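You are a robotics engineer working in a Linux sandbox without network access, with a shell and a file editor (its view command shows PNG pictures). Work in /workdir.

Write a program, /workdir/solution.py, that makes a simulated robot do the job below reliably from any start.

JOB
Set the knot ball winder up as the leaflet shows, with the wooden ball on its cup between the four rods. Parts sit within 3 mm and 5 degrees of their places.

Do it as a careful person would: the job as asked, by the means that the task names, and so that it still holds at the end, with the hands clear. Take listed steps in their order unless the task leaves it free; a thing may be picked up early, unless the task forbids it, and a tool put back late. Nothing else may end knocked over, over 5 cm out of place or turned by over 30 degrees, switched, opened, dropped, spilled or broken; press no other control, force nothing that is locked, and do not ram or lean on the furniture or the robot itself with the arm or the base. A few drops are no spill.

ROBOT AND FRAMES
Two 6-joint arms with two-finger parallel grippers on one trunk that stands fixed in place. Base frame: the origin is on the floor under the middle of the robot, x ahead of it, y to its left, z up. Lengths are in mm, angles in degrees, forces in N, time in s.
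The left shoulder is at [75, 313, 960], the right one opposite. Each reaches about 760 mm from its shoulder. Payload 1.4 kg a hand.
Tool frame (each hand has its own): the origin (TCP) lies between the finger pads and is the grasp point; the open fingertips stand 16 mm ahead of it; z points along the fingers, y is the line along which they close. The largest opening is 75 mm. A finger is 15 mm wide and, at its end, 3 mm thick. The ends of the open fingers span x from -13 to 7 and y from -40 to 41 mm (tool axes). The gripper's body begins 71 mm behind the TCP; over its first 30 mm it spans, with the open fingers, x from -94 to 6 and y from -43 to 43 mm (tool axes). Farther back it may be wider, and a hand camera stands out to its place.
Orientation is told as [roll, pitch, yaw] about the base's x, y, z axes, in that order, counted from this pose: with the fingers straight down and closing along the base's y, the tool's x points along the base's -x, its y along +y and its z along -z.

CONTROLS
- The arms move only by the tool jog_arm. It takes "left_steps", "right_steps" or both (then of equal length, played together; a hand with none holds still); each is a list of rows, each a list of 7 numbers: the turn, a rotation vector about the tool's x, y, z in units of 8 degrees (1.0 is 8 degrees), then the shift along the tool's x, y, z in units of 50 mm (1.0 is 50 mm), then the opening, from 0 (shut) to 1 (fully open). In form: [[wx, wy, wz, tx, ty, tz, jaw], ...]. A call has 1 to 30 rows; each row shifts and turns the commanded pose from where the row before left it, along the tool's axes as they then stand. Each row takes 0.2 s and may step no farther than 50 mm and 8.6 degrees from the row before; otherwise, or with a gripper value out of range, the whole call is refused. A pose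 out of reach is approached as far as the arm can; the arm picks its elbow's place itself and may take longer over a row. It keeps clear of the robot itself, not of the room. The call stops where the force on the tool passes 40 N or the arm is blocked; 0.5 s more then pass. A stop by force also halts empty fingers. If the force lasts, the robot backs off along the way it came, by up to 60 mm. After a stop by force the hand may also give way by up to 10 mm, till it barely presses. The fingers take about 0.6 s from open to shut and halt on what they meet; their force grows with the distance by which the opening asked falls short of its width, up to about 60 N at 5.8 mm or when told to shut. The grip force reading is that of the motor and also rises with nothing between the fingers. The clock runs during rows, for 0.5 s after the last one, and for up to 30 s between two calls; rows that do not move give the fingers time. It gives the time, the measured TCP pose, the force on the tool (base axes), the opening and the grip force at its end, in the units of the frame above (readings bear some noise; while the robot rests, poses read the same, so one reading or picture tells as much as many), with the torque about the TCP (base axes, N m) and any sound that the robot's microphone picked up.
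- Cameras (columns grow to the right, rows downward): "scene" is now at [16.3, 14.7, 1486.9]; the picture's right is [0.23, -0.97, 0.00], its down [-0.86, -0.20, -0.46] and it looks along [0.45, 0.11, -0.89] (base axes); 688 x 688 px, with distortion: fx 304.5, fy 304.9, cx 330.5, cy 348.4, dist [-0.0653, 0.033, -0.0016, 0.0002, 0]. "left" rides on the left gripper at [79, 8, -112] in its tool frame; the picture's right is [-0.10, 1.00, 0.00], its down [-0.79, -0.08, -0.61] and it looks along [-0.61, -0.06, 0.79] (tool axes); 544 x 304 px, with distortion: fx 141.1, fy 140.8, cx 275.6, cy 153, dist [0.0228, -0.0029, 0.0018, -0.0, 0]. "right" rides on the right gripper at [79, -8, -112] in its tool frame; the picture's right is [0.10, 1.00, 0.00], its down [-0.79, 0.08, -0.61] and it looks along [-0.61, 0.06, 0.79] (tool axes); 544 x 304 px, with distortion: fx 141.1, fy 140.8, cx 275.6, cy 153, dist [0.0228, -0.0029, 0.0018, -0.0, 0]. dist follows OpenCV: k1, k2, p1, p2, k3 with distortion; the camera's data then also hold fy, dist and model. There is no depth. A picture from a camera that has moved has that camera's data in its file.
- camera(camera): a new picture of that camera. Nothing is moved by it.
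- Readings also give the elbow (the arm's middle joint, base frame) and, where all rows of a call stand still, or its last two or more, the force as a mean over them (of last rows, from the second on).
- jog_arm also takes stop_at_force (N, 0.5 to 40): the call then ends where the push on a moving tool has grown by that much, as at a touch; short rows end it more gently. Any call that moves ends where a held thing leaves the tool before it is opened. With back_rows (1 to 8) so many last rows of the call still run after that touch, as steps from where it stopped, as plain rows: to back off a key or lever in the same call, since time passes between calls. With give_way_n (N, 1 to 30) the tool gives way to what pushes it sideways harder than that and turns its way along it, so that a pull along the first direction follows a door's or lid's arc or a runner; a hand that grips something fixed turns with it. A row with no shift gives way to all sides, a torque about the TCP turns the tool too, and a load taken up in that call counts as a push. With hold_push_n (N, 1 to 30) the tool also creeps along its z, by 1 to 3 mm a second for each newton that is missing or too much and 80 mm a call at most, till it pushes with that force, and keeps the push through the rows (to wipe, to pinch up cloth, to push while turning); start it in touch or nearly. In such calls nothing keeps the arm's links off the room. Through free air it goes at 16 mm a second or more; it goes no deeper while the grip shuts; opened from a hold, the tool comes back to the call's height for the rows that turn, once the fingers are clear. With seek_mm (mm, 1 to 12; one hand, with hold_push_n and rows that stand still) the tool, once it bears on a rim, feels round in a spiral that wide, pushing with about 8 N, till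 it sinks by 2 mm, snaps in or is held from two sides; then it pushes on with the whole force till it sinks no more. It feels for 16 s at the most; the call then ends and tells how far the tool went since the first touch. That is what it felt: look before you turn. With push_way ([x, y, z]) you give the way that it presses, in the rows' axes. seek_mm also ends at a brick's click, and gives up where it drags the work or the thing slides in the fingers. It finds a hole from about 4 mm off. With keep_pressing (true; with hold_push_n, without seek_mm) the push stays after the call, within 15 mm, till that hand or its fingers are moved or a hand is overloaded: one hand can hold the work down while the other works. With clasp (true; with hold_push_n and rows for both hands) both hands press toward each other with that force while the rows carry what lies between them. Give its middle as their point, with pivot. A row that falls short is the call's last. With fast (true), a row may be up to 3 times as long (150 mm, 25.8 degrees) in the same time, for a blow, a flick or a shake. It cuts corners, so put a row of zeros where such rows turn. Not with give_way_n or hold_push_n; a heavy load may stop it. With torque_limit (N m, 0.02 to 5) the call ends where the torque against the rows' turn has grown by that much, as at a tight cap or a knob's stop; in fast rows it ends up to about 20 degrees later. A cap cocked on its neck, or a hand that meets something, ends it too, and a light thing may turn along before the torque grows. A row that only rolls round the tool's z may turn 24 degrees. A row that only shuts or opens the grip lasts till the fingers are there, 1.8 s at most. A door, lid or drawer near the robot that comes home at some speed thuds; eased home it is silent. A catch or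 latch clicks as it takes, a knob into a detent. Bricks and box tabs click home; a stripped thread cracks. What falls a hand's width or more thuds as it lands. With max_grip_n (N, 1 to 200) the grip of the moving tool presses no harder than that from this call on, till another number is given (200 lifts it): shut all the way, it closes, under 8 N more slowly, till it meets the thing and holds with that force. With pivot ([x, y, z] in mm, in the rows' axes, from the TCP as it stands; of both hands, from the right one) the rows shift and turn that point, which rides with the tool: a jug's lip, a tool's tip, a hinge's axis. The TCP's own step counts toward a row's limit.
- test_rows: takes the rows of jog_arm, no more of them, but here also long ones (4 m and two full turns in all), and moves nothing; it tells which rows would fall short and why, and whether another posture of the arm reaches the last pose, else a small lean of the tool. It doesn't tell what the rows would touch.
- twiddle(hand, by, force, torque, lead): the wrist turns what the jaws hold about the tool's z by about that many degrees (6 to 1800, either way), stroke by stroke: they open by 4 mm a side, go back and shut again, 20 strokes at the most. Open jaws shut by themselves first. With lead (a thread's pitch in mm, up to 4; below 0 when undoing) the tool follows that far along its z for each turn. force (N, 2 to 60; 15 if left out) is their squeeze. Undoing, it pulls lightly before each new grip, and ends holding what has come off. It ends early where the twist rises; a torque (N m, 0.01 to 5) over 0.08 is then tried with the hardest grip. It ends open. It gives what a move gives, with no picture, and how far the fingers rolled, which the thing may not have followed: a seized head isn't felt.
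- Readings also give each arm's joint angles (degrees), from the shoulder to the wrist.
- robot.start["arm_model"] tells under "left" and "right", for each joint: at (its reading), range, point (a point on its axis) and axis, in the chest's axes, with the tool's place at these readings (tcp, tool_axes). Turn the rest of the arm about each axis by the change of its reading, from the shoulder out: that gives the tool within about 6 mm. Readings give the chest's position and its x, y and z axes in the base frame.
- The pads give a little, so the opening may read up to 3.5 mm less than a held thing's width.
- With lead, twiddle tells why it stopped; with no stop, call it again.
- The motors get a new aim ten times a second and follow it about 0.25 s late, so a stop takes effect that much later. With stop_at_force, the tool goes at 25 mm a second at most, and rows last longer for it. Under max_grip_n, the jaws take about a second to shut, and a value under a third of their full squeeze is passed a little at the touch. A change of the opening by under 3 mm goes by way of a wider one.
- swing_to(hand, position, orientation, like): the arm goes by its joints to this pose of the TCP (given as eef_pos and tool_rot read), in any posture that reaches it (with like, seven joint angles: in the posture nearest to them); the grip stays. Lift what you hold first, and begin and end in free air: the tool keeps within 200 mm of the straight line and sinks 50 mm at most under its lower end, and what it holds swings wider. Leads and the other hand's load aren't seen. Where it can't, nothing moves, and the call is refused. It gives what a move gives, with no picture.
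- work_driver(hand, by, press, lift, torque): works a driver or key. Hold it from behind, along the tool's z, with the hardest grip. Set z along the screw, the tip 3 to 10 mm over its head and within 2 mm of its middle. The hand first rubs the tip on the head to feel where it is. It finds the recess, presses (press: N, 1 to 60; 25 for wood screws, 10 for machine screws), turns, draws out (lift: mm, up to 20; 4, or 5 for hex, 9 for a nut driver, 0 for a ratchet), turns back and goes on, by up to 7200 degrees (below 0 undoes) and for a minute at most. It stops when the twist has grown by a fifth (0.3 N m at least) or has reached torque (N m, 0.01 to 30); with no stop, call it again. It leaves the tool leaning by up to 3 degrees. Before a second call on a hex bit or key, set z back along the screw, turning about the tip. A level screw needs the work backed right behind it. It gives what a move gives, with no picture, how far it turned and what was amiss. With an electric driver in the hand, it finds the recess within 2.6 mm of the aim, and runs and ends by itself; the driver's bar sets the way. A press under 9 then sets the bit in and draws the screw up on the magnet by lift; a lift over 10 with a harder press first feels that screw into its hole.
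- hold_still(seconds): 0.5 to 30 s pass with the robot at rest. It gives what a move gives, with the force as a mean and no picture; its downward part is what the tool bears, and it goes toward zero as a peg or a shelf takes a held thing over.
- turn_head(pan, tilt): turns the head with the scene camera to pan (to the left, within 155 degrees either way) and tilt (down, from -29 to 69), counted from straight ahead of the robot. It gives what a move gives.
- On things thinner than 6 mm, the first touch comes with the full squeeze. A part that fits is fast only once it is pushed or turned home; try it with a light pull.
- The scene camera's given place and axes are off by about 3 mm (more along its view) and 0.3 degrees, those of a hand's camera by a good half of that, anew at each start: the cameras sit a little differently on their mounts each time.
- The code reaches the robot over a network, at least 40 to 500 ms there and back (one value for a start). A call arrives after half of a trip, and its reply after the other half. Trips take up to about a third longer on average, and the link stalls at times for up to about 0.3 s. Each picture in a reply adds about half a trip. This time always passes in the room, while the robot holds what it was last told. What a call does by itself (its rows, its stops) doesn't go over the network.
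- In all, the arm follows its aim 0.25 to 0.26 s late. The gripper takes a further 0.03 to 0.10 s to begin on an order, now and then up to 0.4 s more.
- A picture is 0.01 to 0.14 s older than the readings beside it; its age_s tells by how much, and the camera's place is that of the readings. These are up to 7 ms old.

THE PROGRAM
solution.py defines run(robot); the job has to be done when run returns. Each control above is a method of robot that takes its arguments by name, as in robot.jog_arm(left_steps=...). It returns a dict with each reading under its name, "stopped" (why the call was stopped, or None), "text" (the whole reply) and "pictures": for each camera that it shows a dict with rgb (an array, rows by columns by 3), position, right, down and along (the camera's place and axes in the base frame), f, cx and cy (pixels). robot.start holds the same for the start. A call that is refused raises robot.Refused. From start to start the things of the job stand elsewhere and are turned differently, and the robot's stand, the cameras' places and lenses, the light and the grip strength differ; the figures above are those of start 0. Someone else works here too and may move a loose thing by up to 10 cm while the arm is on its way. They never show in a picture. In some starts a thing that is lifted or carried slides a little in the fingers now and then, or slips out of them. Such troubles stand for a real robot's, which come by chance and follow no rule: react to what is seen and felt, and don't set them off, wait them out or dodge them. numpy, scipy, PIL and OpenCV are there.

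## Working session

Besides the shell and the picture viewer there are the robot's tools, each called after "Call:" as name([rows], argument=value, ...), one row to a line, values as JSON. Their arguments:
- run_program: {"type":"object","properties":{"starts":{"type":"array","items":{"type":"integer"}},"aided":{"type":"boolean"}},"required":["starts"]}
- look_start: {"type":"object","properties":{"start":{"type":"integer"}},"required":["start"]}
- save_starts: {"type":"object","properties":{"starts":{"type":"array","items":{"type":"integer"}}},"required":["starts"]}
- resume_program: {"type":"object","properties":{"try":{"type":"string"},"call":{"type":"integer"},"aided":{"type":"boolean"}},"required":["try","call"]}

Start 0 reads:
t: 0.0
left_eef_pos: [231.9, 494.4, 960.4]
left_tool_rot: [0.4, 1.0, 0.2]
left_contact_force: [0.5, 0.0, -0.6]
left_ft_torque: [-0.02, 0.03, -0.04]
left_width: 75.0
left_grasp_force: 0.0
left_joint angles: [-41.5, 4.6, 0.0, 104.4, 71.4, 91.0, -41.3]
left_elbow: [91.1, 327.0, 1223.2]
right_eef_pos: [282.6, -427.1, 990.4]
right_tool_rot: [-0.7, 1.1, -0.3]
right_contact_force: [0.1, 0.7, 0.2]
right_ft_torque: [0.0, 0.02, 0.0]
right_width: 75.0
right_grasp_force: 0.0
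right_joint angles: [-24.9, 5.7, 0.0, 96.4, 78.6, 91.1, -24.6]
right_elbow: [102.0, -319.1, 1222.9]
chest position: [-0.1, -0.1, 959.8]
chest axes: [[1.0, -0.0004, 0.0], [0.0004, 1.0, 0.0], [0.0, 0.0, 1.0]]
head pan, tilt: [13.2, 62.3]
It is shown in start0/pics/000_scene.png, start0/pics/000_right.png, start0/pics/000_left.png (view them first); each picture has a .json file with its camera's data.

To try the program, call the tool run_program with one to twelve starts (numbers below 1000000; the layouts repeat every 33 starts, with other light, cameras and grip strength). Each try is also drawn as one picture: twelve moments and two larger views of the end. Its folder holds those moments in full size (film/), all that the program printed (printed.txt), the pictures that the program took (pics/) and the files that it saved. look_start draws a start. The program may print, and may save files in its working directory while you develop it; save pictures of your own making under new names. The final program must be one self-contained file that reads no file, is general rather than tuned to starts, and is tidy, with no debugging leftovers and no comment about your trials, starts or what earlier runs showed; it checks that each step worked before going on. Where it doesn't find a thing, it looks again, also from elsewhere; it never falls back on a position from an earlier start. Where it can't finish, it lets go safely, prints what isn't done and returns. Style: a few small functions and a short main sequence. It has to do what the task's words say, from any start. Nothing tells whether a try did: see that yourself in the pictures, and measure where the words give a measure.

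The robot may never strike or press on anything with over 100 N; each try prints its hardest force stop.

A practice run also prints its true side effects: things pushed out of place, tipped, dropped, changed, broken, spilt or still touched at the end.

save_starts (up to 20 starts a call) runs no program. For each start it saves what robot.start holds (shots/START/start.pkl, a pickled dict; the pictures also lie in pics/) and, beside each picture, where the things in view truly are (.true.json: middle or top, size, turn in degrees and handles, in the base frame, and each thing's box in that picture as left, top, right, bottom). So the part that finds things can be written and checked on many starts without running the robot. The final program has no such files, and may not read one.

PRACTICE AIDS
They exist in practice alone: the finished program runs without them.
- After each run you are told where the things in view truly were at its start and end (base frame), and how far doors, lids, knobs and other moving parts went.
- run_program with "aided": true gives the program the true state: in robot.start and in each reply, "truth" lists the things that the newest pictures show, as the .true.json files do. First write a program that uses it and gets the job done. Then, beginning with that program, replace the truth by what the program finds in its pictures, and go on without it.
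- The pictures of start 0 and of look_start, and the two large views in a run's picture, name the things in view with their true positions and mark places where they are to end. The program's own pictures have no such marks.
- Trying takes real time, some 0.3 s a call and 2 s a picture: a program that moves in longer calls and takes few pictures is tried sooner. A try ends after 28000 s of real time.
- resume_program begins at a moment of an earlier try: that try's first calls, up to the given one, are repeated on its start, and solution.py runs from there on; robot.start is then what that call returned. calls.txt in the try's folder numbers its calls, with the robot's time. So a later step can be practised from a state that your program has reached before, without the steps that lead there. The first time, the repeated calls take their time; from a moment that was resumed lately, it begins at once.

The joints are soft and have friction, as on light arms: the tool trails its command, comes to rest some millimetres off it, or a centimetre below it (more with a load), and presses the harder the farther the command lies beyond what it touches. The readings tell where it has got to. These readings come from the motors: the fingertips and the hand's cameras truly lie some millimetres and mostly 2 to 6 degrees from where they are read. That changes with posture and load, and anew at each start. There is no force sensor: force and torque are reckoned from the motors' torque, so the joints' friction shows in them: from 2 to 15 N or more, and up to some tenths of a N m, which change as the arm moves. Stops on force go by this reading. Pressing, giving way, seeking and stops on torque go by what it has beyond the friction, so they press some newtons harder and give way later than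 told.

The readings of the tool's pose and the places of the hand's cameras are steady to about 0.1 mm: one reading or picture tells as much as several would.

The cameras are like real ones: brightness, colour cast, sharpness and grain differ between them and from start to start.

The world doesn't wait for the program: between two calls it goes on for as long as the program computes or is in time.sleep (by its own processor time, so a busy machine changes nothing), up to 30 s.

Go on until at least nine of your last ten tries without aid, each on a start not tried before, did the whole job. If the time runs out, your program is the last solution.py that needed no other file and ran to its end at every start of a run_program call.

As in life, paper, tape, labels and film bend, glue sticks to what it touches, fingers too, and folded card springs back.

```bash
cd /workdir; ls -laR . | head -60; nproc; free -g
```

```text
.:
total 16
drwxr-xr-x  4 agent agent 4096 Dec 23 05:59 .
drwxr-xr-x 22 root  root  4096 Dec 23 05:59 ..
drwxr-xr-x  2 agent agent 4096 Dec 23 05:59 pics
drwxr-xr-x  3 agent agent 4096 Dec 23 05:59 start0

./pics:
total 8
drwxr-xr-x 2 agent agent 4096 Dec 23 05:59 .
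drwxr-xr-x 4 agent agent 4096 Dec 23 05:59 ..

./start0:
total 12
drwxr-xr-x 3 agent agent 4096 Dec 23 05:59 .
drwxr-xr-x 4 agent agent 4096 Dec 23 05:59 ..
drwxr-xr-x 2 agent agent 4096 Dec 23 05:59 pics

./start0/pics:
total 1140
drwxr-xr-x 2 agent agent   4096 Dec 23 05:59 .
drwxr-xr-x 3 agent agent   4096 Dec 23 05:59 ..
-rw-r--r-- 1 agent agent    273 Jan  1  1970 000_left.json
-rw-r--r-- 1 agent agent 240464 Jan  1  1970 000_left.png
-rw-r--r-- 1 agent agent    273 Jan  1  1970 000_right.json
-rw-r--r-- 1 agent agent 219483 Jan  1  1970 000_right.png
-rw-r--r-- 1 agent agent    271 Jan  1  1970 000_scene.json
-rw-r--r-- 1 agent agent 682681 Jan  1  1970 000_scene.png
2
               total        used        free      shared  buff/cache   available
Mem:               3           0           3           0           0           3
Swap:              0           0           0
```

View /workdir/start0/pics/000_scene.png

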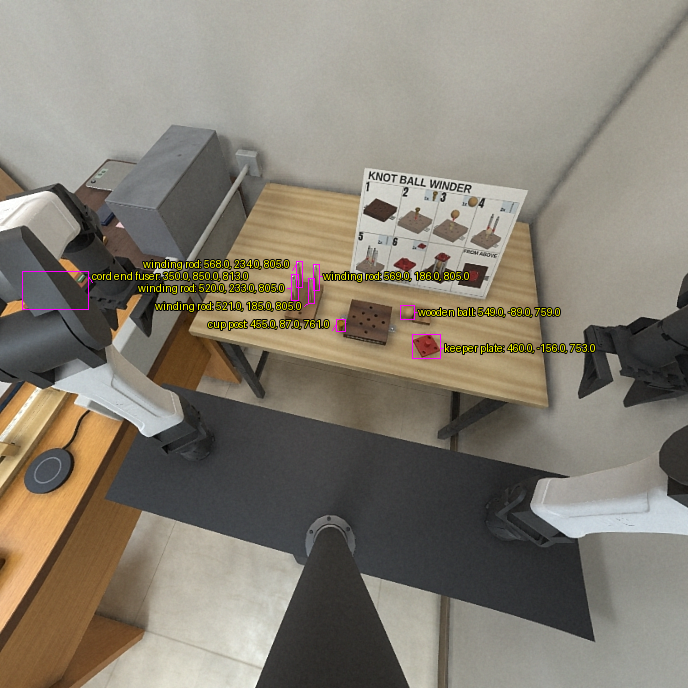

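View /workdir/start0/pics/000_right.png

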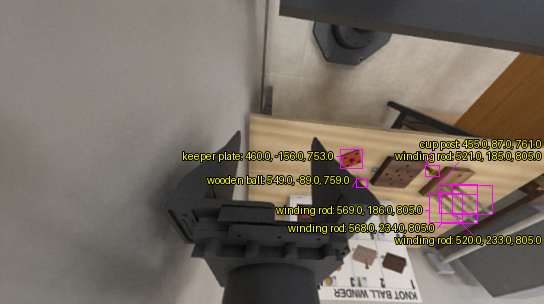

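View /workdir/start0/pics/000_left.png

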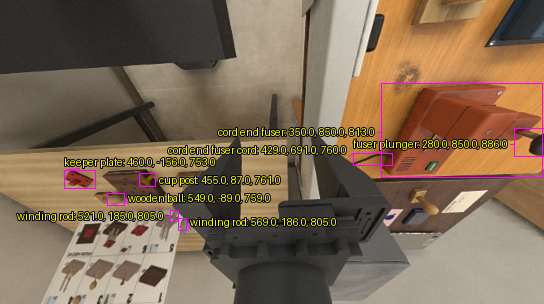

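Call:
save_starts(starts=[0,1,2,3,4,5,6,7,8,9,10,11,12,13,14,15,16,17,18,19])

```text
shots/0: start.pkl, pics/000_scene.true.json, pics/000_right.true.json, pics/000_left.true.json
shots/1: start.pkl, pics/000_scene.true.json, pics/000_right.true.json, pics/000_left.true.json
shots/2: start.pkl, pics/000_scene.true.json, pics/000_right.true.json, pics/000_left.true.json
shots/3: start.pkl, pics/000_scene.true.json, pics/000_right.true.json, pics/000_left.true.json
shots/4: start.pkl, pics/000_scene.true.json, pics/000_right.true.json, pics/000_left.true.json
shots/5: start.pkl, pics/000_scene.true.json, pics/000_right.true.json, pics/000_left.true.json
shots/6: start.pkl, pics/000_scene.true.json, pics/000_right.true.json, pics/000_left.true.json
shots/7: start.pkl, pics/000_scene.true.json, pics/000_right.true.json, pics/000_left.true.json
shots/8: start.pkl, pics/000_scene.true.json, pics/000_right.true.json, pics/000_left.true.json
shots/9: start.pkl, pics/000_scene.true.json, pics/000_right.true.json, pics/000_left.true.json
shots/10: start.pkl, pics/000_scene.true.json, pics/000_right.true.json, pics/000_left.true.json
shots/11: start.pkl, pics/000_scene.true.json, pics/000_right.true.json, pics/000_left.true.json
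shots/12: start.pkl, pics/000_scene.true.json, pics/000_right.true.json, pics/000_left.true.json
shots/13: start.pkl, pics/000_scene.true.json, pics/000_right.true.json, pics/000_left.true.json
shots/14: start.pkl, pics/000_scene.true.json, pics/000_right.true.json, pics/000_left.true.json
shots/15: start.pkl, pics/000_scene.true.json, pics/000_right.true.json, pics/000_left.true.json
shots/16: start.pkl, pics/000_scene.true.json, pics/000_right.true.json, pics/000_left.true.json
shots/17: start.pkl, pics/000_scene.true.json, pics/000_right.true.json, pics/000_left.true.json
shots/18: start.pkl, pics/000_scene.true.json, pics/000_right.true.json, pics/000_left.true.json
shots/19: start.pkl, pics/000_scene.true.json, pics/000_right.true.json, pics/000_left.true.json
```

```bash
cd /workdir; cat start0/pics/*.json; ls -R shots | head -40; python3 -c "import cv2,scipy,numpy,sys;print(cv2.__version__,scipy.__version__,numpy.__version__,sys.version)"; pip list 2>/dev/null
```

```text
{"position": [154.9, 501.2, 1072.8], "right": [0.0937, 0.9955, 0.0061], "down": [0.7978, -0.0788, 0.5978], "along": [0.5956, -0.0511, -0.8016], "f": 141.1, "cx": 275.6, "cy": 153.0, "fy": 140.8, "dist": [0.0228, -0.0029, 0.0018, -0.0, 0], "model": "radial", "age_s": 0.132}{"position": [205.7, -432.9, 1103.6], "right": [-0.0933, 0.9955, -0.0102], "down": [0.7987, 0.081, 0.5962], "along": [0.5943, 0.0475, -0.8028], "f": 141.1, "cx": 275.6, "cy": 153.0, "fy": 140.8, "dist": [0.0228, -0.0029, 0.0018, -0.0, 0], "model": "radial", "age_s": 0.103}{"position": [16.3, 14.7, 1486.9], "right": [0.2283, -0.9736, 0.0], "down": [-0.862, -0.2021, -0.4648], "along": [0.4525, 0.1061, -0.8854], "f": 304.5, "cx": 330.5, "cy": 348.4, "fy": 304.9, "dist": [-0.0653, 0.033, -0.0016, 0.0002, 0], "model": "radial", "age_s":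 0.115}shots:
0
1
10
11
12
13
14
15
16
17
18
19
2
3
4
5
6
7
8
9

shots/0:
pics
start.pkl

shots/0/pics:
000_left.json
000_left.png
000_left.true.json
000_right.json
000_right.png
000_right.true.json
000_scene.json
000_scene.png
000_scene.true.json

shots/1:
pics
start.pkl
4.12.0 1.16.1 2.3.5 3.13.15 (main, Aug  5 2026, 12:25:43) [GCC 15.3.0]
```

```bash
cd /workdir; cat shots/0/pics/000_scene.true.json; echo; python3 -c "
import pickle
d=pickle.load(open('shots/0/start.pkl','rb'))
for k,v in d.items():
    if k=='pictures':
        for c,p in v.items(): print(c,{a:(b if a!='rgb' else b.shape) for a,b in p.items()})
    else: print(k,':',v)
"
python3 -c "
import cv2
im=cv2.imread('shots/0/pics/000_scene.png')
cv2.imwrite('/tmp/a.png',cv2.resize(im[150:380,270:550],None,fx=4.5,fy=4.5,interpolation=cv2.INTER_CUBIC))
"
```

```text
{"time_s": 0.0, "things": [{"name": "winding rod", "centre": [568.0, 234.0, 805.0], "size": [12.0, 12.0, 116.0], "yaw": -90.0, "tilt": 0, "foot_top_z": [747.0, 863.0], "box": [296, 261, 302, 287]}, {"name": "winding rod", "centre": [569.0, 186.0, 805.0], "size": [12.0, 12.0, 116.0], "yaw": -90.0, "tilt": 0, "foot_top_z": [747.0, 863.0], "box": [313, 264, 319, 290]}, {"name": "winding rod", "centre": [520.0, 233.0, 805.0], "size": [12.0, 12.0, 116.0], "yaw": -90.0, "tilt": 0, "foot_top_z": [747.0, 863.0], "box": [291, 274, 298, 300]}, {"name": "winding rod", "centre": [521.0, 185.0, 805.0], "size": [12.0, 12.0, 116.0], "yaw": -90.0, "tilt": 0, "foot_top_z": [747.0, 863.0], "box": [308, 278, 314, 303]}, {"name": "cup post", "centre": [455.0, 87.0, 761.0], "size": [22.0, 22.0, 42.0], "yaw": 54.0, "tilt": 0, "foot_top_z": [740.0, 782.0], "box": [336, 319, 345, 331]}, {"name": "wooden ball", "centre": [549.0, -89.0, 759.0], "size": [38.0, 38.0, 38.0],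 "yaw": 157.0, "tilt": 0, "foot_top_z": [740.0, 778.0], "box": [400, 305, 414, 319]}, {"name": "keeper plate", "centre": [460.0, -156.0, 753.0], "size": [56.0, 56.0, 26.0], "yaw": 124.0, "tilt": 0, "foot_top_z": [740.0, 766.0], "box": [412, 334, 440, 358]}, {"name": "cord end fuser cord", "centre": [429.0, 691.0, 760.0], "corners": [[431.0, 613.0, 779.0], [431.0, 613.0, 786.0], [410.0, 790.0, 770.0], [410.0, 790.0, 770.0]], "top_z": 800.0}, {"name": "fuser plunger", "centre": [280.0, 850.0, 886.0], "handles": [[280.0, 850.0, 915.0]], "moves": "slides", "axis": [0.0, 0.0, -1.0], "now": -0.0, "shut_open": [0.0, 22.0]}, {"name": "cord end fuser", "centre": [350.0, 850.0, 813.0], "size": [220.0, 120.0, 125.0], "yaw": 180.0, "tilt": 0, "foot_top_z": [750.0, 875.0], "box": [22, 271, 88, 309]}]}
stopped : None
text : t: 0.0
left_eef_pos: [231.9, 494.4, 960.4]
left_tool_rot: [0.4, 1.0, 0.2]
left_contact_force: [0.5, 0.0, -0.6]
left_ft_torque: [-0.02, 0.03, -0.04]
left_width: 75.0
left_grasp_force: 0.0
left_joint angles: [-41.5, 4.6, 0.0, 104.4, 71.4, 91.0, -41.3]
left_elbow: [91.1, 327.0, 1223.2]
right_eef_pos: [282.6, -427.1, 990.4]
right_tool_rot: [-0.7, 1.1, -0.3]
right_contact_force: [0.1, 0.7, 0.2]
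right_ft_torque: [0.0, 0.02, 0.0]
right_width: 75.0
right_grasp_force: 0.0
right_joint angles: [-24.9, 5.7, 0.0, 96.4, 78.6, 91.1, -24.6]
right_elbow: [102.0, -319.1, 1222.9]
chest position: [-0.1, -0.1, 959.8]
chest axes: [[1.0, -0.0004, 0.0], [0.0004, 1.0, 0.0], [0.0, 0.0, 1.0]]
head pan, tilt: [13.2, 62.3]
t : 0.0
left_eef_pos : [231.9, 494.4, 960.4]
left_tool_rot : [0.4, 1.0, 0.2]
left_contact_force : [0.5, 0.0, -0.6]
left_ft_torque : [-0.02, 0.03, -0.04]
left_width : 75.0
left_grasp_force : 0.0
left_joint angles : [-41.5, 4.6, 0.0, 104.4, 71.4, 91.0, -41.3]
left_elbow : [91.1, 327.0, 1223.2]
right_eef_pos : [282.6, -427.1, 990.4]
right_tool_rot : [-0.7, 1.1, -0.3]
right_contact_force : [0.1, 0.7, 0.2]
right_ft_torque : [0.0, 0.02, 0.0]
right_width : 75.0
right_grasp_force : 0.0
right_joint angles : [-24.9, 5.7, 0.0, 96.4, 78.6, 91.1, -24.6]
right_elbow : [102.0, -319.1, 1222.9]
chest position : [-0.1, -0.1, 959.8]
chest axes : [[1.0, -0.0004, 0.0], [0.0004, 1.0, 0.0], [0.0, 0.0, 1.0]]
head pan, tilt : [13.2, 62.3]
scene {'position': array([  16.3,   14.7, 1486.9]), 'right': array([ 0.2283, -0.9736,  0.    ]), 'down': array([-0.862 , -0.2021, -0.4648]), 'along': array([ 0.4525,  0.1061, -0.8854]), 'f': 304.5, 'cx': 330.5, 'cy': 348.4, 'fy': 304.9, 'dist': array([-0.0653,  0.033 , -0.0016,  0.0002,  0.    ]), 'model': 'radial', 'age_s': 0.115, 'rgb': (688, 688, 3)}
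right {'position': array([ 205.7, -432.9, 1103.6]), 'right': array([-0.0933,  0.9955, -0.0102]), 'down': array([0.7987, 0.081 , 0.5962]), 'along': array([ 0.5943,  0.0475, -0.8028]), 'f': 141.1, 'cx': 275.6, 'cy': 153.0, 'fy': 140.8, 'dist': array([ 0.0228, -0.0029,  0.0018, -0.    ,  0.    ]), 'model': 'radial', 'age_s': 0.103, 'rgb': (304, 544, 3)}
left {'position': array([ 154.9,  501.2, 1072.8]), 'right': array([0.0937, 0.9955, 0.0061]), 'down': array([ 0.7978, -0.0788,  0.5978]), 'along': array([ 0.5956, -0.0511, -0.8016]), 'f': 141.1, 'cx': 275.6, 'cy': 153.0, 'fy': 140.8, 'dist': array([ 0.0228, -0.0029,  0.0018, -0.    ,  0.    ]), 'model': 'radial', 'age_s': 0.132, 'rgb': (304, 544, 3)}
arm_model : {'left': {'at': [-41.54, 4.64, 0.0, 104.41, 71.43, 90.99, -41.32], 'range': [[-148.0, 173.0], [-88.0, 118.0], [0.0, 0.0], [2.0, 175.0], [-88.0, 88.0], [2.0, 178.0], [-118.0, 118.0]], 'point': [[60.0, 300.0, -40.9], [75.0, 313.2, 0.0], [75.0, 313.2, 0.0], [91.0, 327.4, 263.1], [279.0, 494.0, 239.9], [308.0, 519.8, 165.5], [277.8, 493.8, 130.6]], 'axis': [[0.0, 0.0, -1.0], [-0.6631, 0.7485, 0.0], [0.0, 0.0, 0.0], [-0.6631, 0.7485, 0.0], [-0.6631, 0.7485, 0.0], [0.7485, 0.6631, -0.0085], [0.0178, -0.0073, 0.9998]], 'slides': [False, False, False, False, False, False, False], 'tcp': [231.5, 494.6, 0.4], 'tool_axes': [[-0.9998, -0.0038, 0.0177], [-0.0037, 1.0, 0.0074], [-0.0178, 0.0073, -0.9998]]}, 'right': {'at': [-24.86, 5.7, 0.0, 96.44, 78.56, 91.11, -24.6], 'range': [[-148.0, 173.0], [-88.0, 118.0], [0.0, 0.0], [2.0, 175.0], [-88.0, 88.0], [2.0, 178.0], [-118.0, 118.0]], 'point': [[60.0, -300.0, -40.9], [78.2, -308.4, 0.0], [78.2, -308.4, 0.0], [101.9, -319.4, 262.7], [330.7, -425.4, 269.9], [365.7, -441.6, 195.4], [329.2, -425.5, 160.6]], 'axis': [[0.0, 0.0, 1.0], [0.4204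, 0.9073, 0.0], [0.0, 0.0, 0.0], [0.4204, 0.9073, 0.0], [0.4204, 0.9073, 0.0], [-0.9073, 0.4204, 0.0121], [-0.0191, -0.0125, -0.9997]], 'slides': [False, False, False, False, False, False, False], 'tcp': [282.7, -426.9, 30.4], 'tool_axes': [[-0.9998, 0.0046, 0.0191], [0.0044, 0.9999, -0.0125], [-0.0191, -0.0125, -0.9997]]}}
```

View /tmp/a.png

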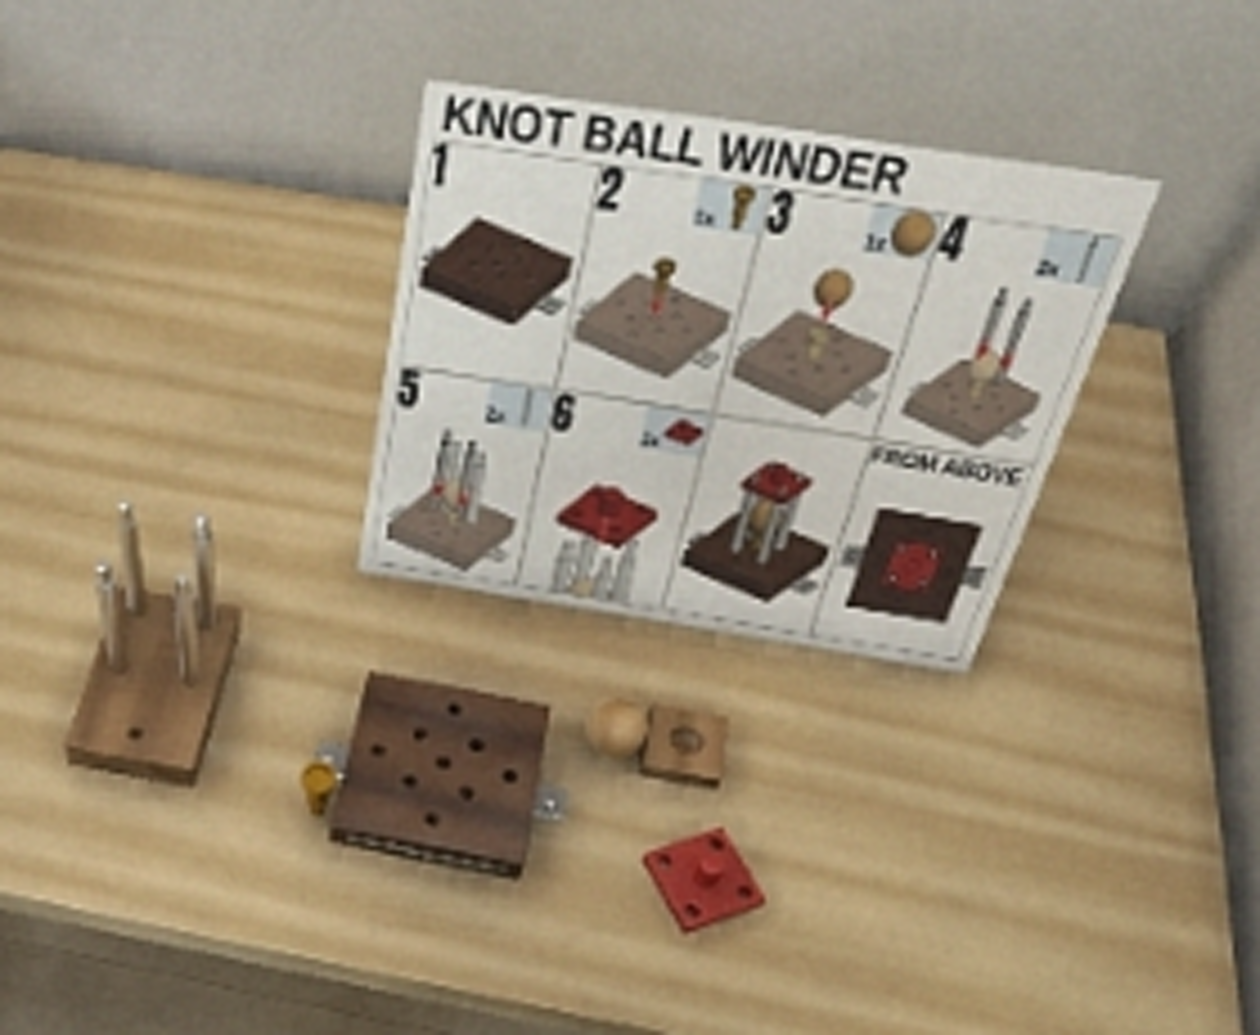

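```bash
cd /workdir; cat > /tmp/sheet.py <<'E'
import cv2,json,numpy as np,sys
ids=[int(a) for a in sys.argv[2:]]
tiles=[]
for s in ids:
    im=cv2.imread(f'shots/{s}/pics/000_scene.png')
    T=json.load(open(f'shots/{s}/pics/000_scene.true.json'))['things']
    b=np.array([t['box'] for t in T if t['name'] in('winding rod','cup post','wooden ball','keeper plate') and 'box' in t])
    cx=(b[:,0].min()+b[:,2].max())//2; cy=(b[:,1].min()+b[:,3].max())//2
    x0=int(np.clip(cx-150,0,688-300)); y0=int(np.clip(cy-150,0,688-225))
    t=cv2.resize(im[y0:y0+225,x0:x0+300],None,fx=2.6,fy=2.6,interpolation=cv2.INTER_CUBIC)
    cv2.putText(t,str(s),(10,30),0,1,(0,0,255),2)
    tiles.append(t)
while len(tiles)%2: tiles.append(tiles[0]*0)
cv2.imwrite(sys.argv[1],np.vstack([np.hstack(tiles[i:i+2]) for i in range(0,len(tiles),2)]))
E
python3 /tmp/sheet.py /tmp/s1.png 1 2 3 4; python3 /tmp/sheet.py /tmp/s2.png 5 6 7 8
python3 -c "
import json,pickle
for s in range(20):
    T=json.load(open(f'shots/{s}/pics/000_scene.true.json'))['things']
    d=pickle.load(open(f'shots/{s}/start.pkl','rb'))
    print(s,d['head pan, tilt'],d['pictures']['scene']['position'],d['chest position'],d['left_eef_pos'],d['right_eef_pos'])
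    for t in T:
        if t['name'] in('winding rod','cup post','wooden ball','keeper plate'): print('   ',t['name'],t['centre'],t['size'],t['yaw'],t['tilt'])
    print('    other',[t['name'] for t in T if t['name'] not in('winding rod','cup post','wooden ball','keeper plate')])
"
```

```text
0 [13.2, 62.3] [  16.3   14.7 1486.9] [-0.1, -0.1, 959.8] [231.9, 494.4, 960.4] [282.6, -427.1, 990.4]
    winding rod [568.0, 234.0, 805.0] [12.0, 12.0, 116.0] -90.0 0
    winding rod [569.0, 186.0, 805.0] [12.0, 12.0, 116.0] -90.0 0
    winding rod [520.0, 233.0, 805.0] [12.0, 12.0, 116.0] -90.0 0
    winding rod [521.0, 185.0, 805.0] [12.0, 12.0, 116.0] -90.0 0
    cup post [455.0, 87.0, 761.0] [22.0, 22.0, 42.0] 54.0 0
    wooden ball [549.0, -89.0, 759.0] [38.0, 38.0, 38.0] 157.0 0
    keeper plate [460.0, -156.0, 753.0] [56.0, 56.0, 26.0] 124.0 0
    other ['cord end fuser cord', 'fuser plunger', 'cord end fuser']
1 [-8.4, 57.4] [  22.8  -10.1 1492.6] [0.0, 0.1, 959.9] [306.1, 131.8, 961.6] [350.9, -181.6, 961.8]
    winding rod [534.0, 80.0, 805.0] [12.0, 12.0, 116.0] -76.0 0
    winding rod [546.0, 33.0, 805.0] [12.0, 12.0, 116.0] -76.0 0
    winding rod [488.0, 68.0, 805.0] [12.0, 12.0, 116.0] -76.0 0
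    winding rod [499.0, 22.0, 805.0] [12.0, 12.0, 116.0] -76.0 0
    cup post [546.0, 150.0, 761.0] [22.0, 22.0, 42.0] 44.0 0
    wooden ball [423.0, -296.0, 759.0] [38.0, 38.0, 38.0] -137.0 0
    keeper plate [412.0, -197.0, 753.0] [56.0, 56.0, 26.0] -21.0 0
    other ['rod block', 'ball rest']
2 [-12.6, 55.7] [  23.7  -15.5 1494.8] [0.1, -0.1, 959.9] [349.4, 192.5, 961.9] [276.2, -445.6, 959.5]
    winding rod [568.0, 154.0, 805.0] [12.0, 12.0, 116.0] -84.0 0
    winding rod [572.0, 106.0, 805.0] [12.0, 12.0, 116.0] -84.0 0
    winding rod [520.0, 149.0, 805.0] [12.0, 12.0, 116.0] -84.0 0
    winding rod [524.0, 101.0, 805.0] [12.0, 12.0, 116.0] -84.0 0
    cup post [357.0, 102.0, 761.0] [22.0, 22.0, 42.0] -169.0 0
    wooden ball [498.0, -138.0, 759.0] [38.0, 38.0, 38.0] -114.0 38
    keeper plate [366.0, -177.0, 753.0] [56.0, 56.0, 26.0] 63.0 0
    other ['rod block', 'ball rest', 'leaflet']
3 [2.6, 54.2] [  26.8    3.3 1496.6] [0.1, 0.1, 959.9] [333.2, 215.2, 961.4] [270.5, -44.7, 961.6]
    winding rod [514.0, 194.0, 805.0] [12.0, 12.0, 116.0] -118.0 0
    winding rod [491.0, 152.0, 805.0] [12.0, 12.0, 116.0] -118.0 0
    winding rod [471.0, 217.0, 805.0] [12.0, 12.0, 116.0] -118.0 0
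    winding rod [449.0, 174.0, 805.0] [12.0, 12.0, 116.0] -118.0 0
    cup post [337.0, 136.0, 761.0] [22.0, 22.0, 42.0] -14.0 0
    wooden ball [518.0, -61.0, 759.0] [38.0, 38.0, 38.0] 146.0 0
    keeper plate [526.0, 68.0, 753.0] [56.0, 56.0, 26.0] -171.0 0
    other ['rod block', 'ball rest', 'leaflet']
4 [11.3, 61.7] [  17.4   12.6 1487.6] [-0.1, 0.1, 960.1] [355.6, 366.5, 961.5] [272.0, -9.2, 962.5]
    winding rod [395.0, 309.0, 805.0] [12.0, 12.0, 116.0] -70.0 0
    winding rod [411.0, 264.0, 805.0] [12.0, 12.0, 116.0] -70.0 0
    winding rod [349.0, 293.0, 805.0] [12.0, 12.0, 116.0] -70.0 0
    winding rod [366.0, 248.0, 805.0] [12.0, 12.0, 116.0] -70.0 0
    cup post [294.0, 175.0, 761.0] [22.0, 22.0, 42.0] -75.0 0
    wooden ball [469.0, -24.0, 759.0] [38.0, 38.0, 38.0] 156.0 0
    keeper plate [380.0, -196.0, 753.0] [56.0, 56.0, 26.0] -176.0 0
    other ['rod block', 'ball rest', 'cord end fuser cord']
5 [-12.1, 49.8] [  29.4  -16.3 1502.4] [0.0, -0.0, 960.0] [325.4, 227.2, 961.3] [308.3, -126.5, 1003.2]
    winding rod [407.0, 181.0, 805.0] [12.0, 12.0, 116.0] -59.0 0
    winding rod [431.0, 140.0, 805.0] [12.0, 12.0, 116.0] -59.0 0
    winding rod [365.0, 157.0, 805.0] [12.0, 12.0, 116.0] -59.0 0
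    winding rod [390.0, 115.0, 805.0] [12.0, 12.0, 116.0] -59.0 0
    cup post [503.0, 31.0, 761.0] [22.0, 22.0, 42.0] 99.0 0
    wooden ball [332.0, -237.0, 759.0] [38.0, 38.0, 38.0] -127.0 0
    keeper plate [547.0, -94.0, 753.0] [56.0, 56.0, 26.0] 87.0 0
    other ['rod block', 'ball rest', 'cord end fuser plug', 'leaflet']
6 [-9.6, 55.7] [  24.3  -12.  1494.7] [-0.0, 0.2, 959.9] [306.7, 138.7, 961.3] [291.9, -161.5, 1006.7]
    winding rod [518.0, 134.0, 805.0] [12.0, 12.0, 116.0] -91.0 0
    winding rod [517.0, 86.0, 805.0] [12.0, 12.0, 116.0] -91.0 0
    winding rod [470.0, 134.0, 805.0] [12.0, 12.0, 116.0] -91.0 0
    winding rod [469.0, 86.0, 805.0] [12.0, 12.0, 116.0] -91.0 0
    cup post [649.0, 163.0, 761.0] [22.0, 22.0, 42.0] -20.0 0
    wooden ball [427.0, -206.0, 767.0] [38.0, 38.0, 38.0] -71.0 0
    keeper plate [481.0, -364.0, 753.0] [56.0, 56.0, 26.0] -103.0 0
    other ['rod block', 'ball rest']
7 [-3.6, 51.1] [  29.7   -4.8 1500.6] [0.2, 0.0, 960.0] [234.3, 493.2, 990.2] [318.4, -105.5, 988.2]
    winding rod [528.0, 186.0, 805.0] [12.0, 12.0, 116.0] -105.0 0
    winding rod [516.0, 140.0, 805.0] [12.0, 12.0, 116.0] -105.0 0
    winding rod [482.0, 199.0, 805.0] [12.0, 12.0, 116.0] -105.0 0
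    winding rod [470.0, 152.0, 805.0] [12.0, 12.0, 116.0] -105.0 0
    cup post [353.0, 224.0, 761.0] [22.0, 22.0, 42.0] 121.0 0
    wooden ball [499.0, -82.0, 759.0] [38.0, 38.0, 38.0] 52.0 114
    keeper plate [408.0, -258.0, 753.0] [56.0, 56.0, 26.0] 62.0 0
    other ['cord end fuser plug', 'ball rest', 'cord end fuser cord', 'rod block', 'cord end fuser', 'leaflet', 'fuser power key']
8 [-9.7, 59.6] [  20.2  -11.4 1490.1] [-0.0, 0.0, 960.0] [258.9, 467.9, 959.9] [320.9, -94.1, 962.4]
    winding rod [487.0, 194.0, 805.0] [12.0, 12.0, 116.0] -85.0 0
    winding rod [491.0, 146.0, 805.0] [12.0, 12.0, 116.0] -85.0 0
    winding rod [439.0, 190.0, 805.0] [12.0, 12.0, 116.0] -85.0 0
    winding rod [443.0, 142.0, 805.0] [12.0, 12.0, 116.0] -85.0 0
    cup post [589.0, -17.0, 761.0] [22.0, 22.0, 42.0] -180.0 0
    wooden ball [423.0, -180.0, 759.0] [38.0, 38.0, 38.0] 103.0 0
    keeper plate [405.0, -279.0, 753.0] [56.0, 56.0, 26.0] -161.0 0
    other ['cord end fuser cord', 'ball rest', 'fuser plunger', 'rod block', 'cord end fuser', 'fuser power key']
9 [5.0, 41.9] [  37.3    7.4 1513.5] [0.0, -0.1, 959.9] [237.6, 491.2, 960.4] [269.8, -53.4, 961.2]
    winding rod [540.0, 235.0, 805.0] [12.0, 12.0, 116.0] -85.0 0
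    winding rod [544.0, 188.0, 805.0] [12.0, 12.0, 116.0] -85.0 0
    winding rod [492.0, 231.0, 805.0] [12.0, 12.0, 116.0] -85.0 0
    winding rod [496.0, 183.0, 805.0] [12.0, 12.0, 116.0] -85.0 0
    cup post [593.0, 121.0, 761.0] [22.0, 22.0, 42.0] 58.0 0
    wooden ball [541.0, -67.0, 759.0] [38.0, 38.0, 38.0] 81.0 0
    keeper plate [536.0, -233.0, 753.0] [56.0, 56.0, 26.0] 161.0 0
    other ['cord end fuser cord', 'ball rest', 'fuser plunger', 'cord end fuser', 'rod block']
10 [1.3, 65.8] [1.3700e+01 1.4000e+00 1.4832e+03] [0.0, -0.0, 959.7] [237.4, 491.4, 960.0] [317.1, -111.3, 961.8]
    winding rod [516.0, 250.0, 805.0] [12.0, 12.0, 116.0] -76.0 0
    winding rod [528.0, 203.0, 805.0] [12.0, 12.0, 116.0] -76.0 0
    winding rod [469.0, 238.0, 805.0] [12.0, 12.0, 116.0] -76.0 0
    winding rod [481.0, 191.0, 805.0] [12.0, 12.0, 116.0] -76.0 0
    cup post [616.0, 79.0, 761.0] [22.0, 22.0, 42.0] 62.0 0
    wooden ball [644.0, -9.0, 759.0] [38.0, 38.0, 38.0] -57.0 0
    keeper plate [399.0, -241.0, 753.0] [56.0, 56.0, 26.0] -140.0 0
    other ['ball rest', 'cord end fuser cord', 'rod block', 'cord end fuser']
11 [-2.7, 55.6] [  25.4   -3.4 1494.9] [0.2, 0.0, 959.9] [243.7, 484.5, 960.7] [325.6, -81.4, 962.0]
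    winding rod [580.0, 199.0, 805.0] [12.0, 12.0, 116.0] -82.0 0
    winding rod [587.0, 152.0, 805.0] [12.0, 12.0, 116.0] -82.0 0
    winding rod [532.0, 192.0, 805.0] [12.0, 12.0, 116.0] -82.0 0
    winding rod [539.0, 145.0, 805.0] [12.0, 12.0, 116.0] -82.0 0
    cup post [522.0, 76.0, 761.0] [22.0, 22.0, 42.0] -61.0 0
    wooden ball [538.0, -241.0, 759.0] [38.0, 38.0, 38.0] 90.0 0
    keeper plate [489.0, -156.0, 753.0] [56.0, 56.0, 26.0] 95.0 0
    other ['cord end fuser plug', 'fuser plunger', 'cord end fuser cord', 'ball rest', 'cord end fuser', 'rod block', 'fuser power key']
12 [-6.4, 59.6] [  20.6   -7.5 1490. ] [0.0, 0.1, 960.0] [349.0, 249.1, 961.9] [312.4, -120.1, 961.5]
    winding rod [532.0, 155.0, 805.0] [12.0, 12.0, 116.0] -94.0 0
    winding rod [529.0, 107.0, 805.0] [12.0, 12.0, 116.0] -94.0 0
    winding rod [484.0, 158.0, 805.0] [12.0, 12.0, 116.0] -94.0 0
    winding rod [481.0, 110.0, 805.0] [12.0, 12.0, 116.0] -94.0 0
    cup post [356.0, 149.0, 761.0] [22.0, 22.0, 42.0] -75.0 0
    wooden ball [538.0, -198.0, 767.0] [38.0, 38.0, 38.0] -125.0 0
    keeper plate [417.0, -181.0, 753.0] [56.0, 56.0, 26.0] -154.0 0
    other ['rod block', 'ball rest', 'cord end fuser cord']
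13 [9.4, 62.5] [  16.9   10.3 1486.7] [-0.0, 0.0, 959.9] [259.0, 467.7, 959.9] [264.6, -457.2, 959.3]
    winding rod [510.0, 186.0, 805.0] [12.0, 12.0, 116.0] -100.0 0
    winding rod [502.0, 139.0, 805.0] [12.0, 12.0, 116.0] -100.0 0
    winding rod [463.0, 194.0, 805.0] [12.0, 12.0, 116.0] -100.0 0
    winding rod [455.0, 147.0, 805.0] [12.0, 12.0, 116.0] -100.0 0
    cup post [495.0, -105.0, 761.0] [22.0, 22.0, 42.0] -164.0 0
    wooden ball [392.0, -239.0, 767.0] [38.0, 38.0, 38.0] -85.0 0
    keeper plate [480.0, -180.0, 753.0] [56.0, 56.0, 26.0] -27.0 0
    other ['cord end fuser cord', 'ball rest', 'fuser plunger', 'cord end fuser', 'rod block', 'fuser power key']
14 [-17.5, 61.4] [  16.1  -19.6 1487.9] [0.1, 0.1, 960.1] [287.1, 421.7, 958.4] [325.0, -227.5, 996.7]
    winding rod [560.0, 94.0, 805.0] [12.0, 12.0, 116.0] -115.0 0
    winding rod [540.0, 51.0, 805.0] [12.0, 12.0, 116.0] -115.0 0
    winding rod [517.0, 115.0, 805.0] [12.0, 12.0, 116.0] -115.0 0
    winding rod [496.0, 71.0, 805.0] [12.0, 12.0, 116.0] -115.0 0
    cup post [382.0, -195.0, 761.0] [22.0, 22.0, 42.0] 65.0 0
    wooden ball [563.0, -174.0, 759.0] [38.0, 38.0, 38.0] 179.0 0
    keeper plate [462.0, -381.0, 753.0] [56.0, 56.0, 26.0] 98.0 0
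    other ['cord end fuser plug', 'cord end fuser cord', 'ball rest', 'cord end fuser', 'fuser power key', 'rod block']
15 [3.6, 65.8] [  13.7    3.8 1483.2] [-0.2, 0.2, 959.9] [283.1, 274.6, 986.2] [267.6, 4.0, 963.2]
    winding rod [311.0, 185.0, 805.0] [12.0, 12.0, 116.0] -99.0 0
    winding rod [304.0, 138.0, 805.0] [12.0, 12.0, 116.0] -99.0 0
    winding rod [264.0, 193.0, 805.0] [12.0, 12.0, 116.0] -99.0 0
    winding rod [256.0, 145.0, 805.0] [12.0, 12.0, 116.0] -99.0 0
    cup post [341.0, 337.0, 761.0] [22.0, 22.0, 42.0] -91.0 0
    wooden ball [292.0, -235.0, 759.0] [38.0, 38.0, 38.0] -132.0 0
    keeper plate [395.0, -52.0, 753.0] [56.0, 56.0, 26.0] -121.0 0
    other ['rod block', 'ball rest', 'leaflet']
16 [4.2, 59.8] [  20.7    4.9 1489.8] [-0.0, -0.1, 960.1] [325.4, 229.1, 961.6] [263.8, -58.7, 991.6]
    winding rod [431.0, 188.0, 805.0] [12.0, 12.0, 116.0] -124.0 0
    winding rod [404.0, 149.0, 805.0] [12.0, 12.0, 116.0] -124.0 0
    winding rod [391.0, 215.0, 805.0] [12.0, 12.0, 116.0] -124.0 0
    winding rod [364.0, 175.0, 805.0] [12.0, 12.0, 116.0] -124.0 0
    cup post [492.0, 60.0, 761.0] [22.0, 22.0, 42.0] -119.0 0
    wooden ball [493.0, -74.0, 759.0] [38.0, 38.0, 38.0] 31.0 0
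    keeper plate [463.0, -212.0, 753.0] [56.0, 56.0, 26.0] 109.0 0
    other ['rod block', 'ball rest']
17 [1.6, 58.0] [  22.9    1.9 1491.9] [-0.0, 0.0, 960.0] [314.9, 234.8, 961.0] [322.1, -85.9, 962.2]
    winding rod [533.0, 220.0, 805.0] [12.0, 12.0, 116.0] -85.0 0
    winding rod [537.0, 172.0, 805.0] [12.0, 12.0, 116.0] -85.0 0
    winding rod [486.0, 216.0, 805.0] [12.0, 12.0, 116.0] -85.0 0
    winding rod [489.0, 168.0, 805.0] [12.0, 12.0, 116.0] -85.0 0
    cup post [356.0, 169.0, 761.0] [22.0, 22.0, 42.0] -9.0 0
    wooden ball [515.0, -120.0, 759.0] [38.0, 38.0, 38.0] 10.0 0
    keeper plate [435.0, -258.0, 753.0] [56.0, 56.0, 26.0] -58.0 0
    other ['ball rest', 'rod block', 'leaflet']
18 [1.5, 59.4] [  21.2    1.7 1490.2] [0.0, 0.0, 960.0] [325.0, 227.8, 961.1] [323.6, -81.1, 962.3]
    winding rod [453.0, 177.0, 805.0] [12.0, 12.0, 116.0] -115.0 0
    winding rod [433.0, 134.0, 805.0] [12.0, 12.0, 116.0] -115.0 0
    winding rod [410.0, 197.0, 805.0] [12.0, 12.0, 116.0] -115.0 0
    winding rod [389.0, 154.0, 805.0] [12.0, 12.0, 116.0] -115.0 0
    cup post [517.0, 54.0, 761.0] [22.0, 22.0, 42.0] 103.0 0
    wooden ball [563.0, -88.0, 759.0] [38.0, 38.0, 38.0] 87.0 78
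    keeper plate [371.0, -186.0, 753.0] [56.0, 56.0, 26.0] -80.0 0
    other ['rod block', 'ball rest', 'leaflet']
19 [-11.6, 68.8] [   8.7  -11.2 1480.1] [0.1, 0.1, 960.1] [253.7, 471.8, 1010.3] [325.7, -83.7, 961.7]
    winding rod [496.0, 118.0, 805.0] [12.0, 12.0, 116.0] -84.0 0
    winding rod [501.0, 71.0, 805.0] [12.0, 12.0, 116.0] -84.0 0
    winding rod [448.0, 113.0, 805.0] [12.0, 12.0, 116.0] -84.0 0
    winding rod [453.0, 66.0, 805.0] [12.0, 12.0, 116.0] -84.0 0
    cup post [502.0, 180.0, 761.0] [22.0, 22.0, 42.0] -110.0 0
    wooden ball [474.0, -344.0, 759.0] [38.0, 38.0, 38.0] 152.0 0
    keeper plate [420.0, -197.0, 753.0] [56.0, 56.0, 26.0] 111.0 0
    other ['cord end fuser plug', 'fuser plunger', 'rod block', 'cord end fuser cord', 'ball rest', 'cord end fuser', 'fuser power key']
```

View /tmp/s1.png

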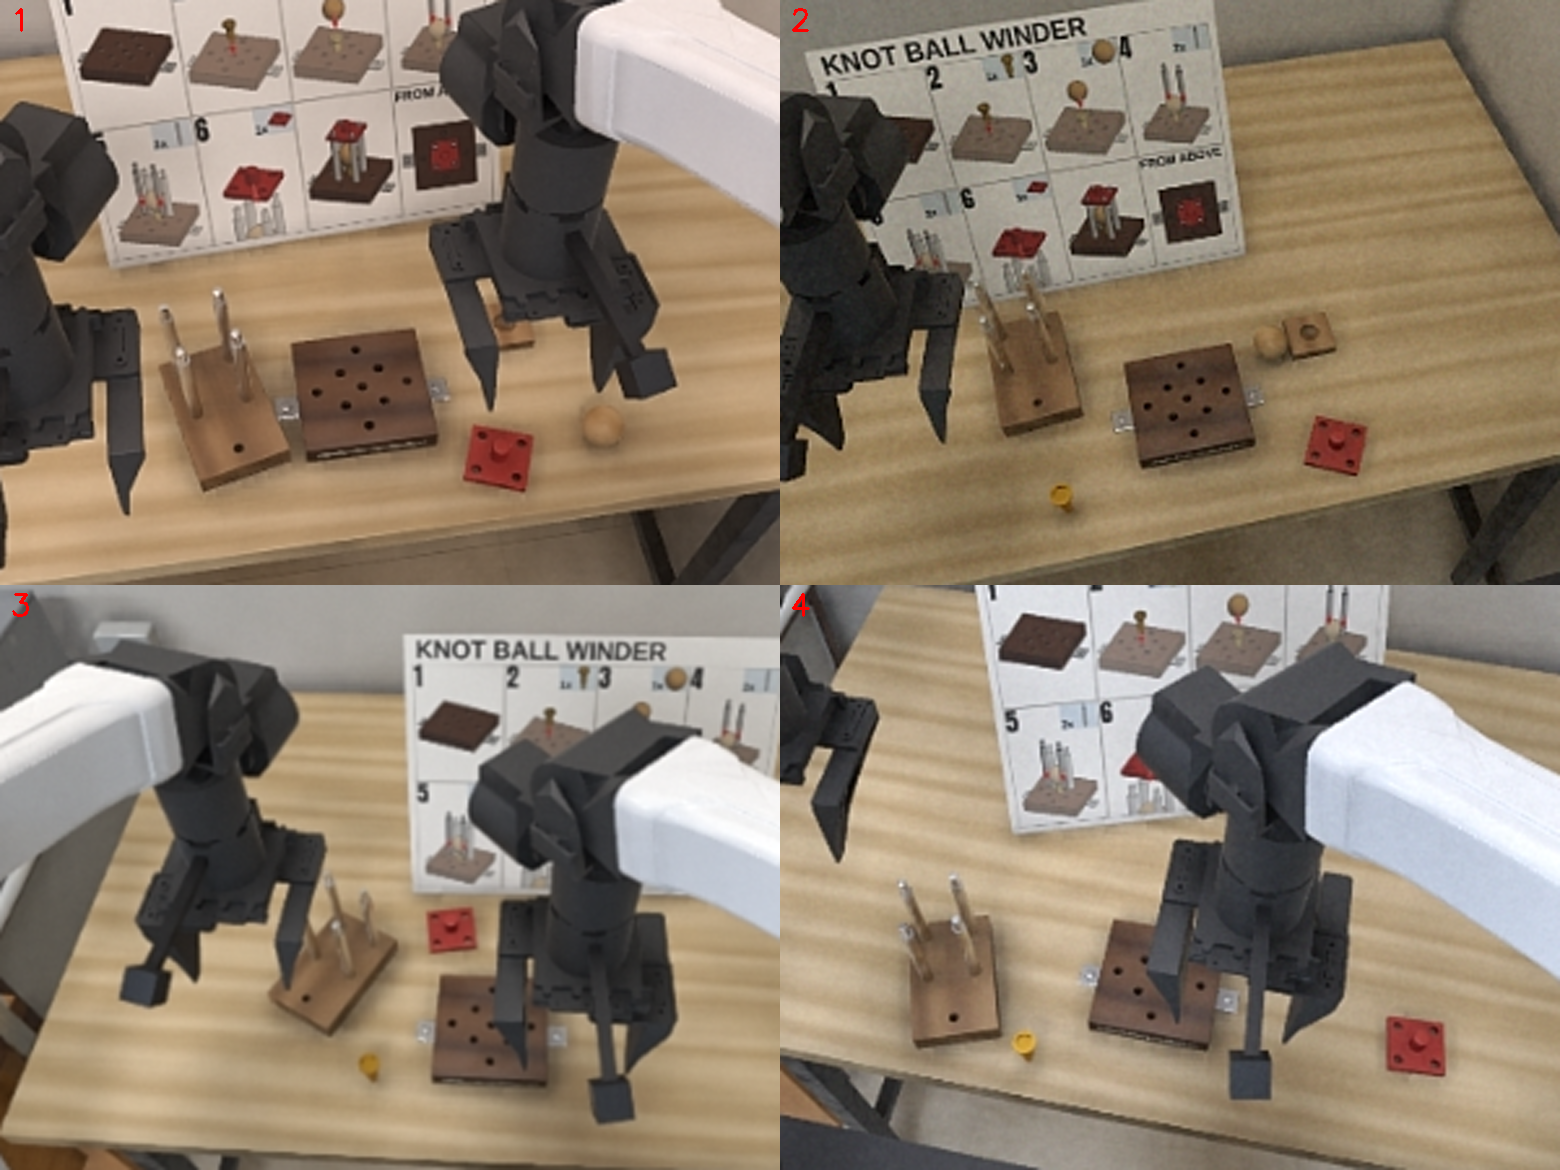

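View /tmp/s2.png

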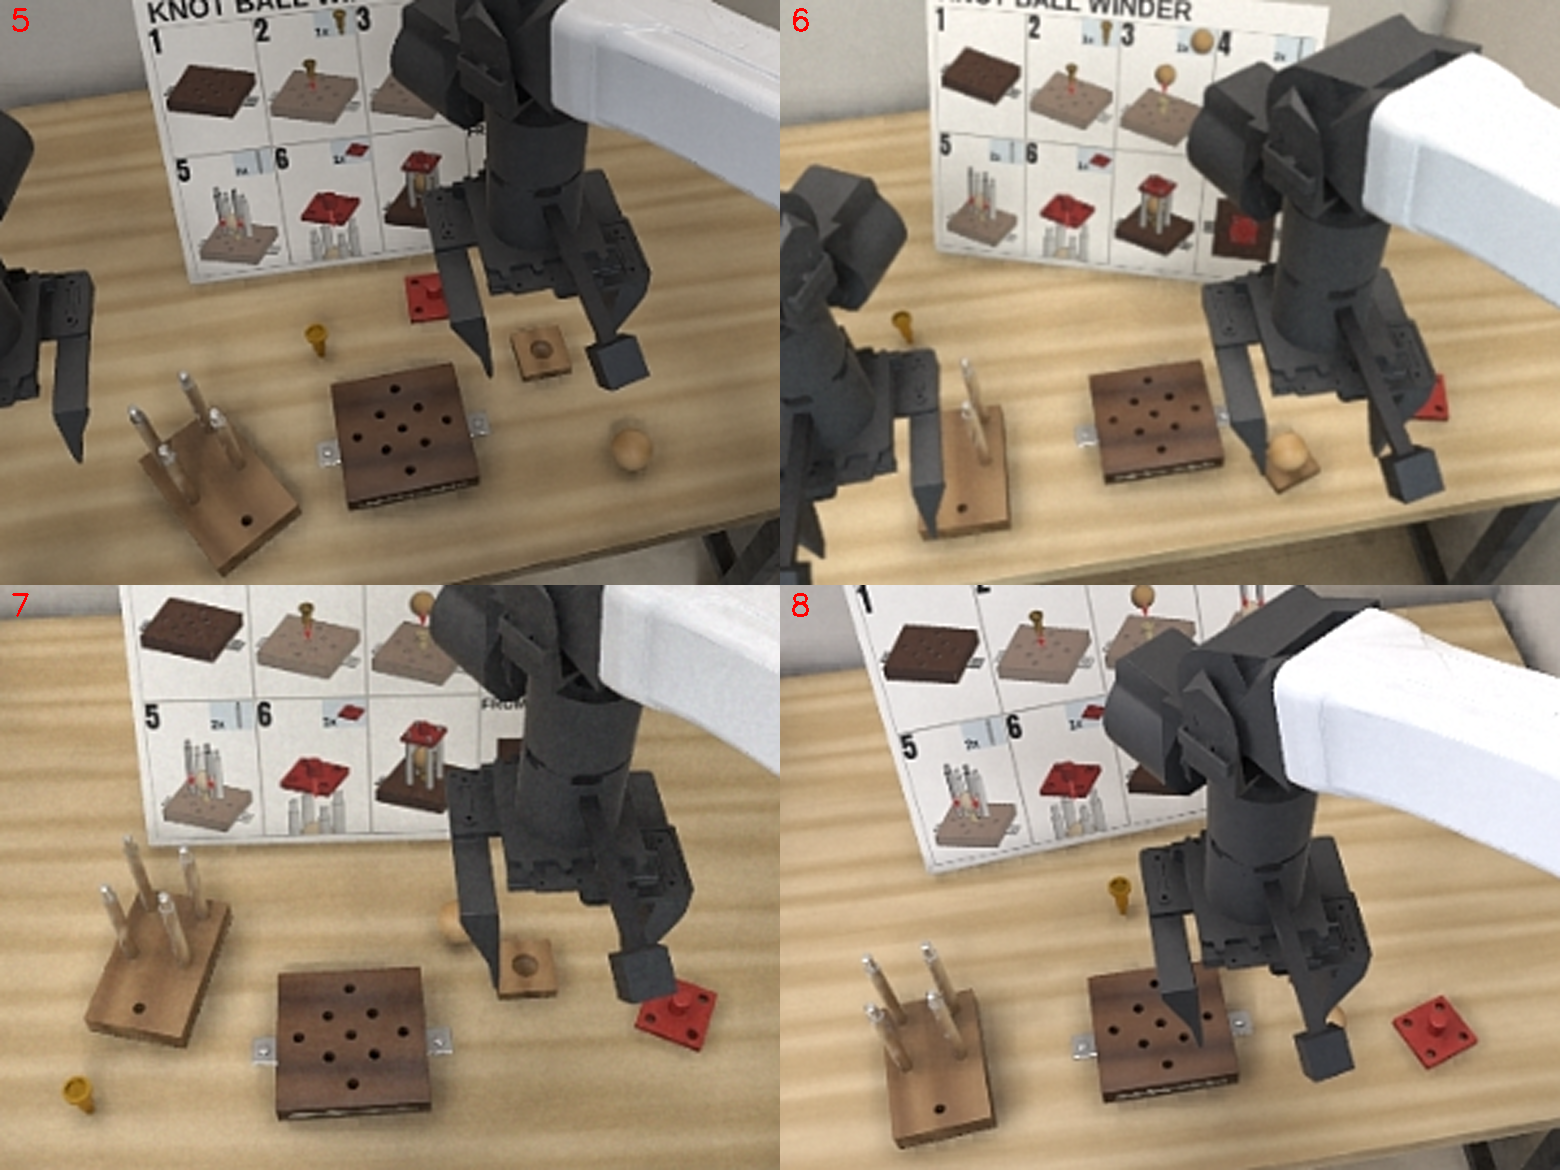

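Call:
save_starts(starts=[20,21,22,23,24,25,26,27,28,29,30,31,32])

```text
shots/20: start.pkl, pics/000_scene.true.json, pics/000_right.true.json, pics/000_left.true.json
shots/21: start.pkl, pics/000_scene.true.json, pics/000_right.true.json, pics/000_left.true.json
shots/22: start.pkl, pics/000_scene.true.json, pics/000_right.true.json, pics/000_left.true.json
shots/23: start.pkl, pics/000_scene.true.json, pics/000_right.true.json, pics/000_left.true.json
shots/24: start.pkl, pics/000_scene.true.json, pics/000_right.true.json, pics/000_left.true.json
shots/25: start.pkl, pics/000_scene.true.json, pics/000_right.true.json, pics/000_left.true.json
shots/26: start.pkl, pics/000_scene.true.json, pics/000_right.true.json, pics/000_left.true.json
shots/27: start.pkl, pics/000_scene.true.json, pics/000_right.true.json, pics/000_left.true.json
shots/28: start.pkl, pics/000_scene.true.json, pics/000_right.true.json, pics/000_left.true.json
shots/29: start.pkl, pics/000_scene.true.json, pics/000_right.true.json, pics/000_left.true.json
shots/30: start.pkl, pics/000_scene.true.json, pics/000_right.true.json, pics/000_left.true.json
shots/31: start.pkl, pics/000_scene.true.json, pics/000_right.true.json, pics/000_left.true.json
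shots/32: start.pkl, pics/000_scene.true.json, pics/000_right.true.json, pics/000_left.true.json
```

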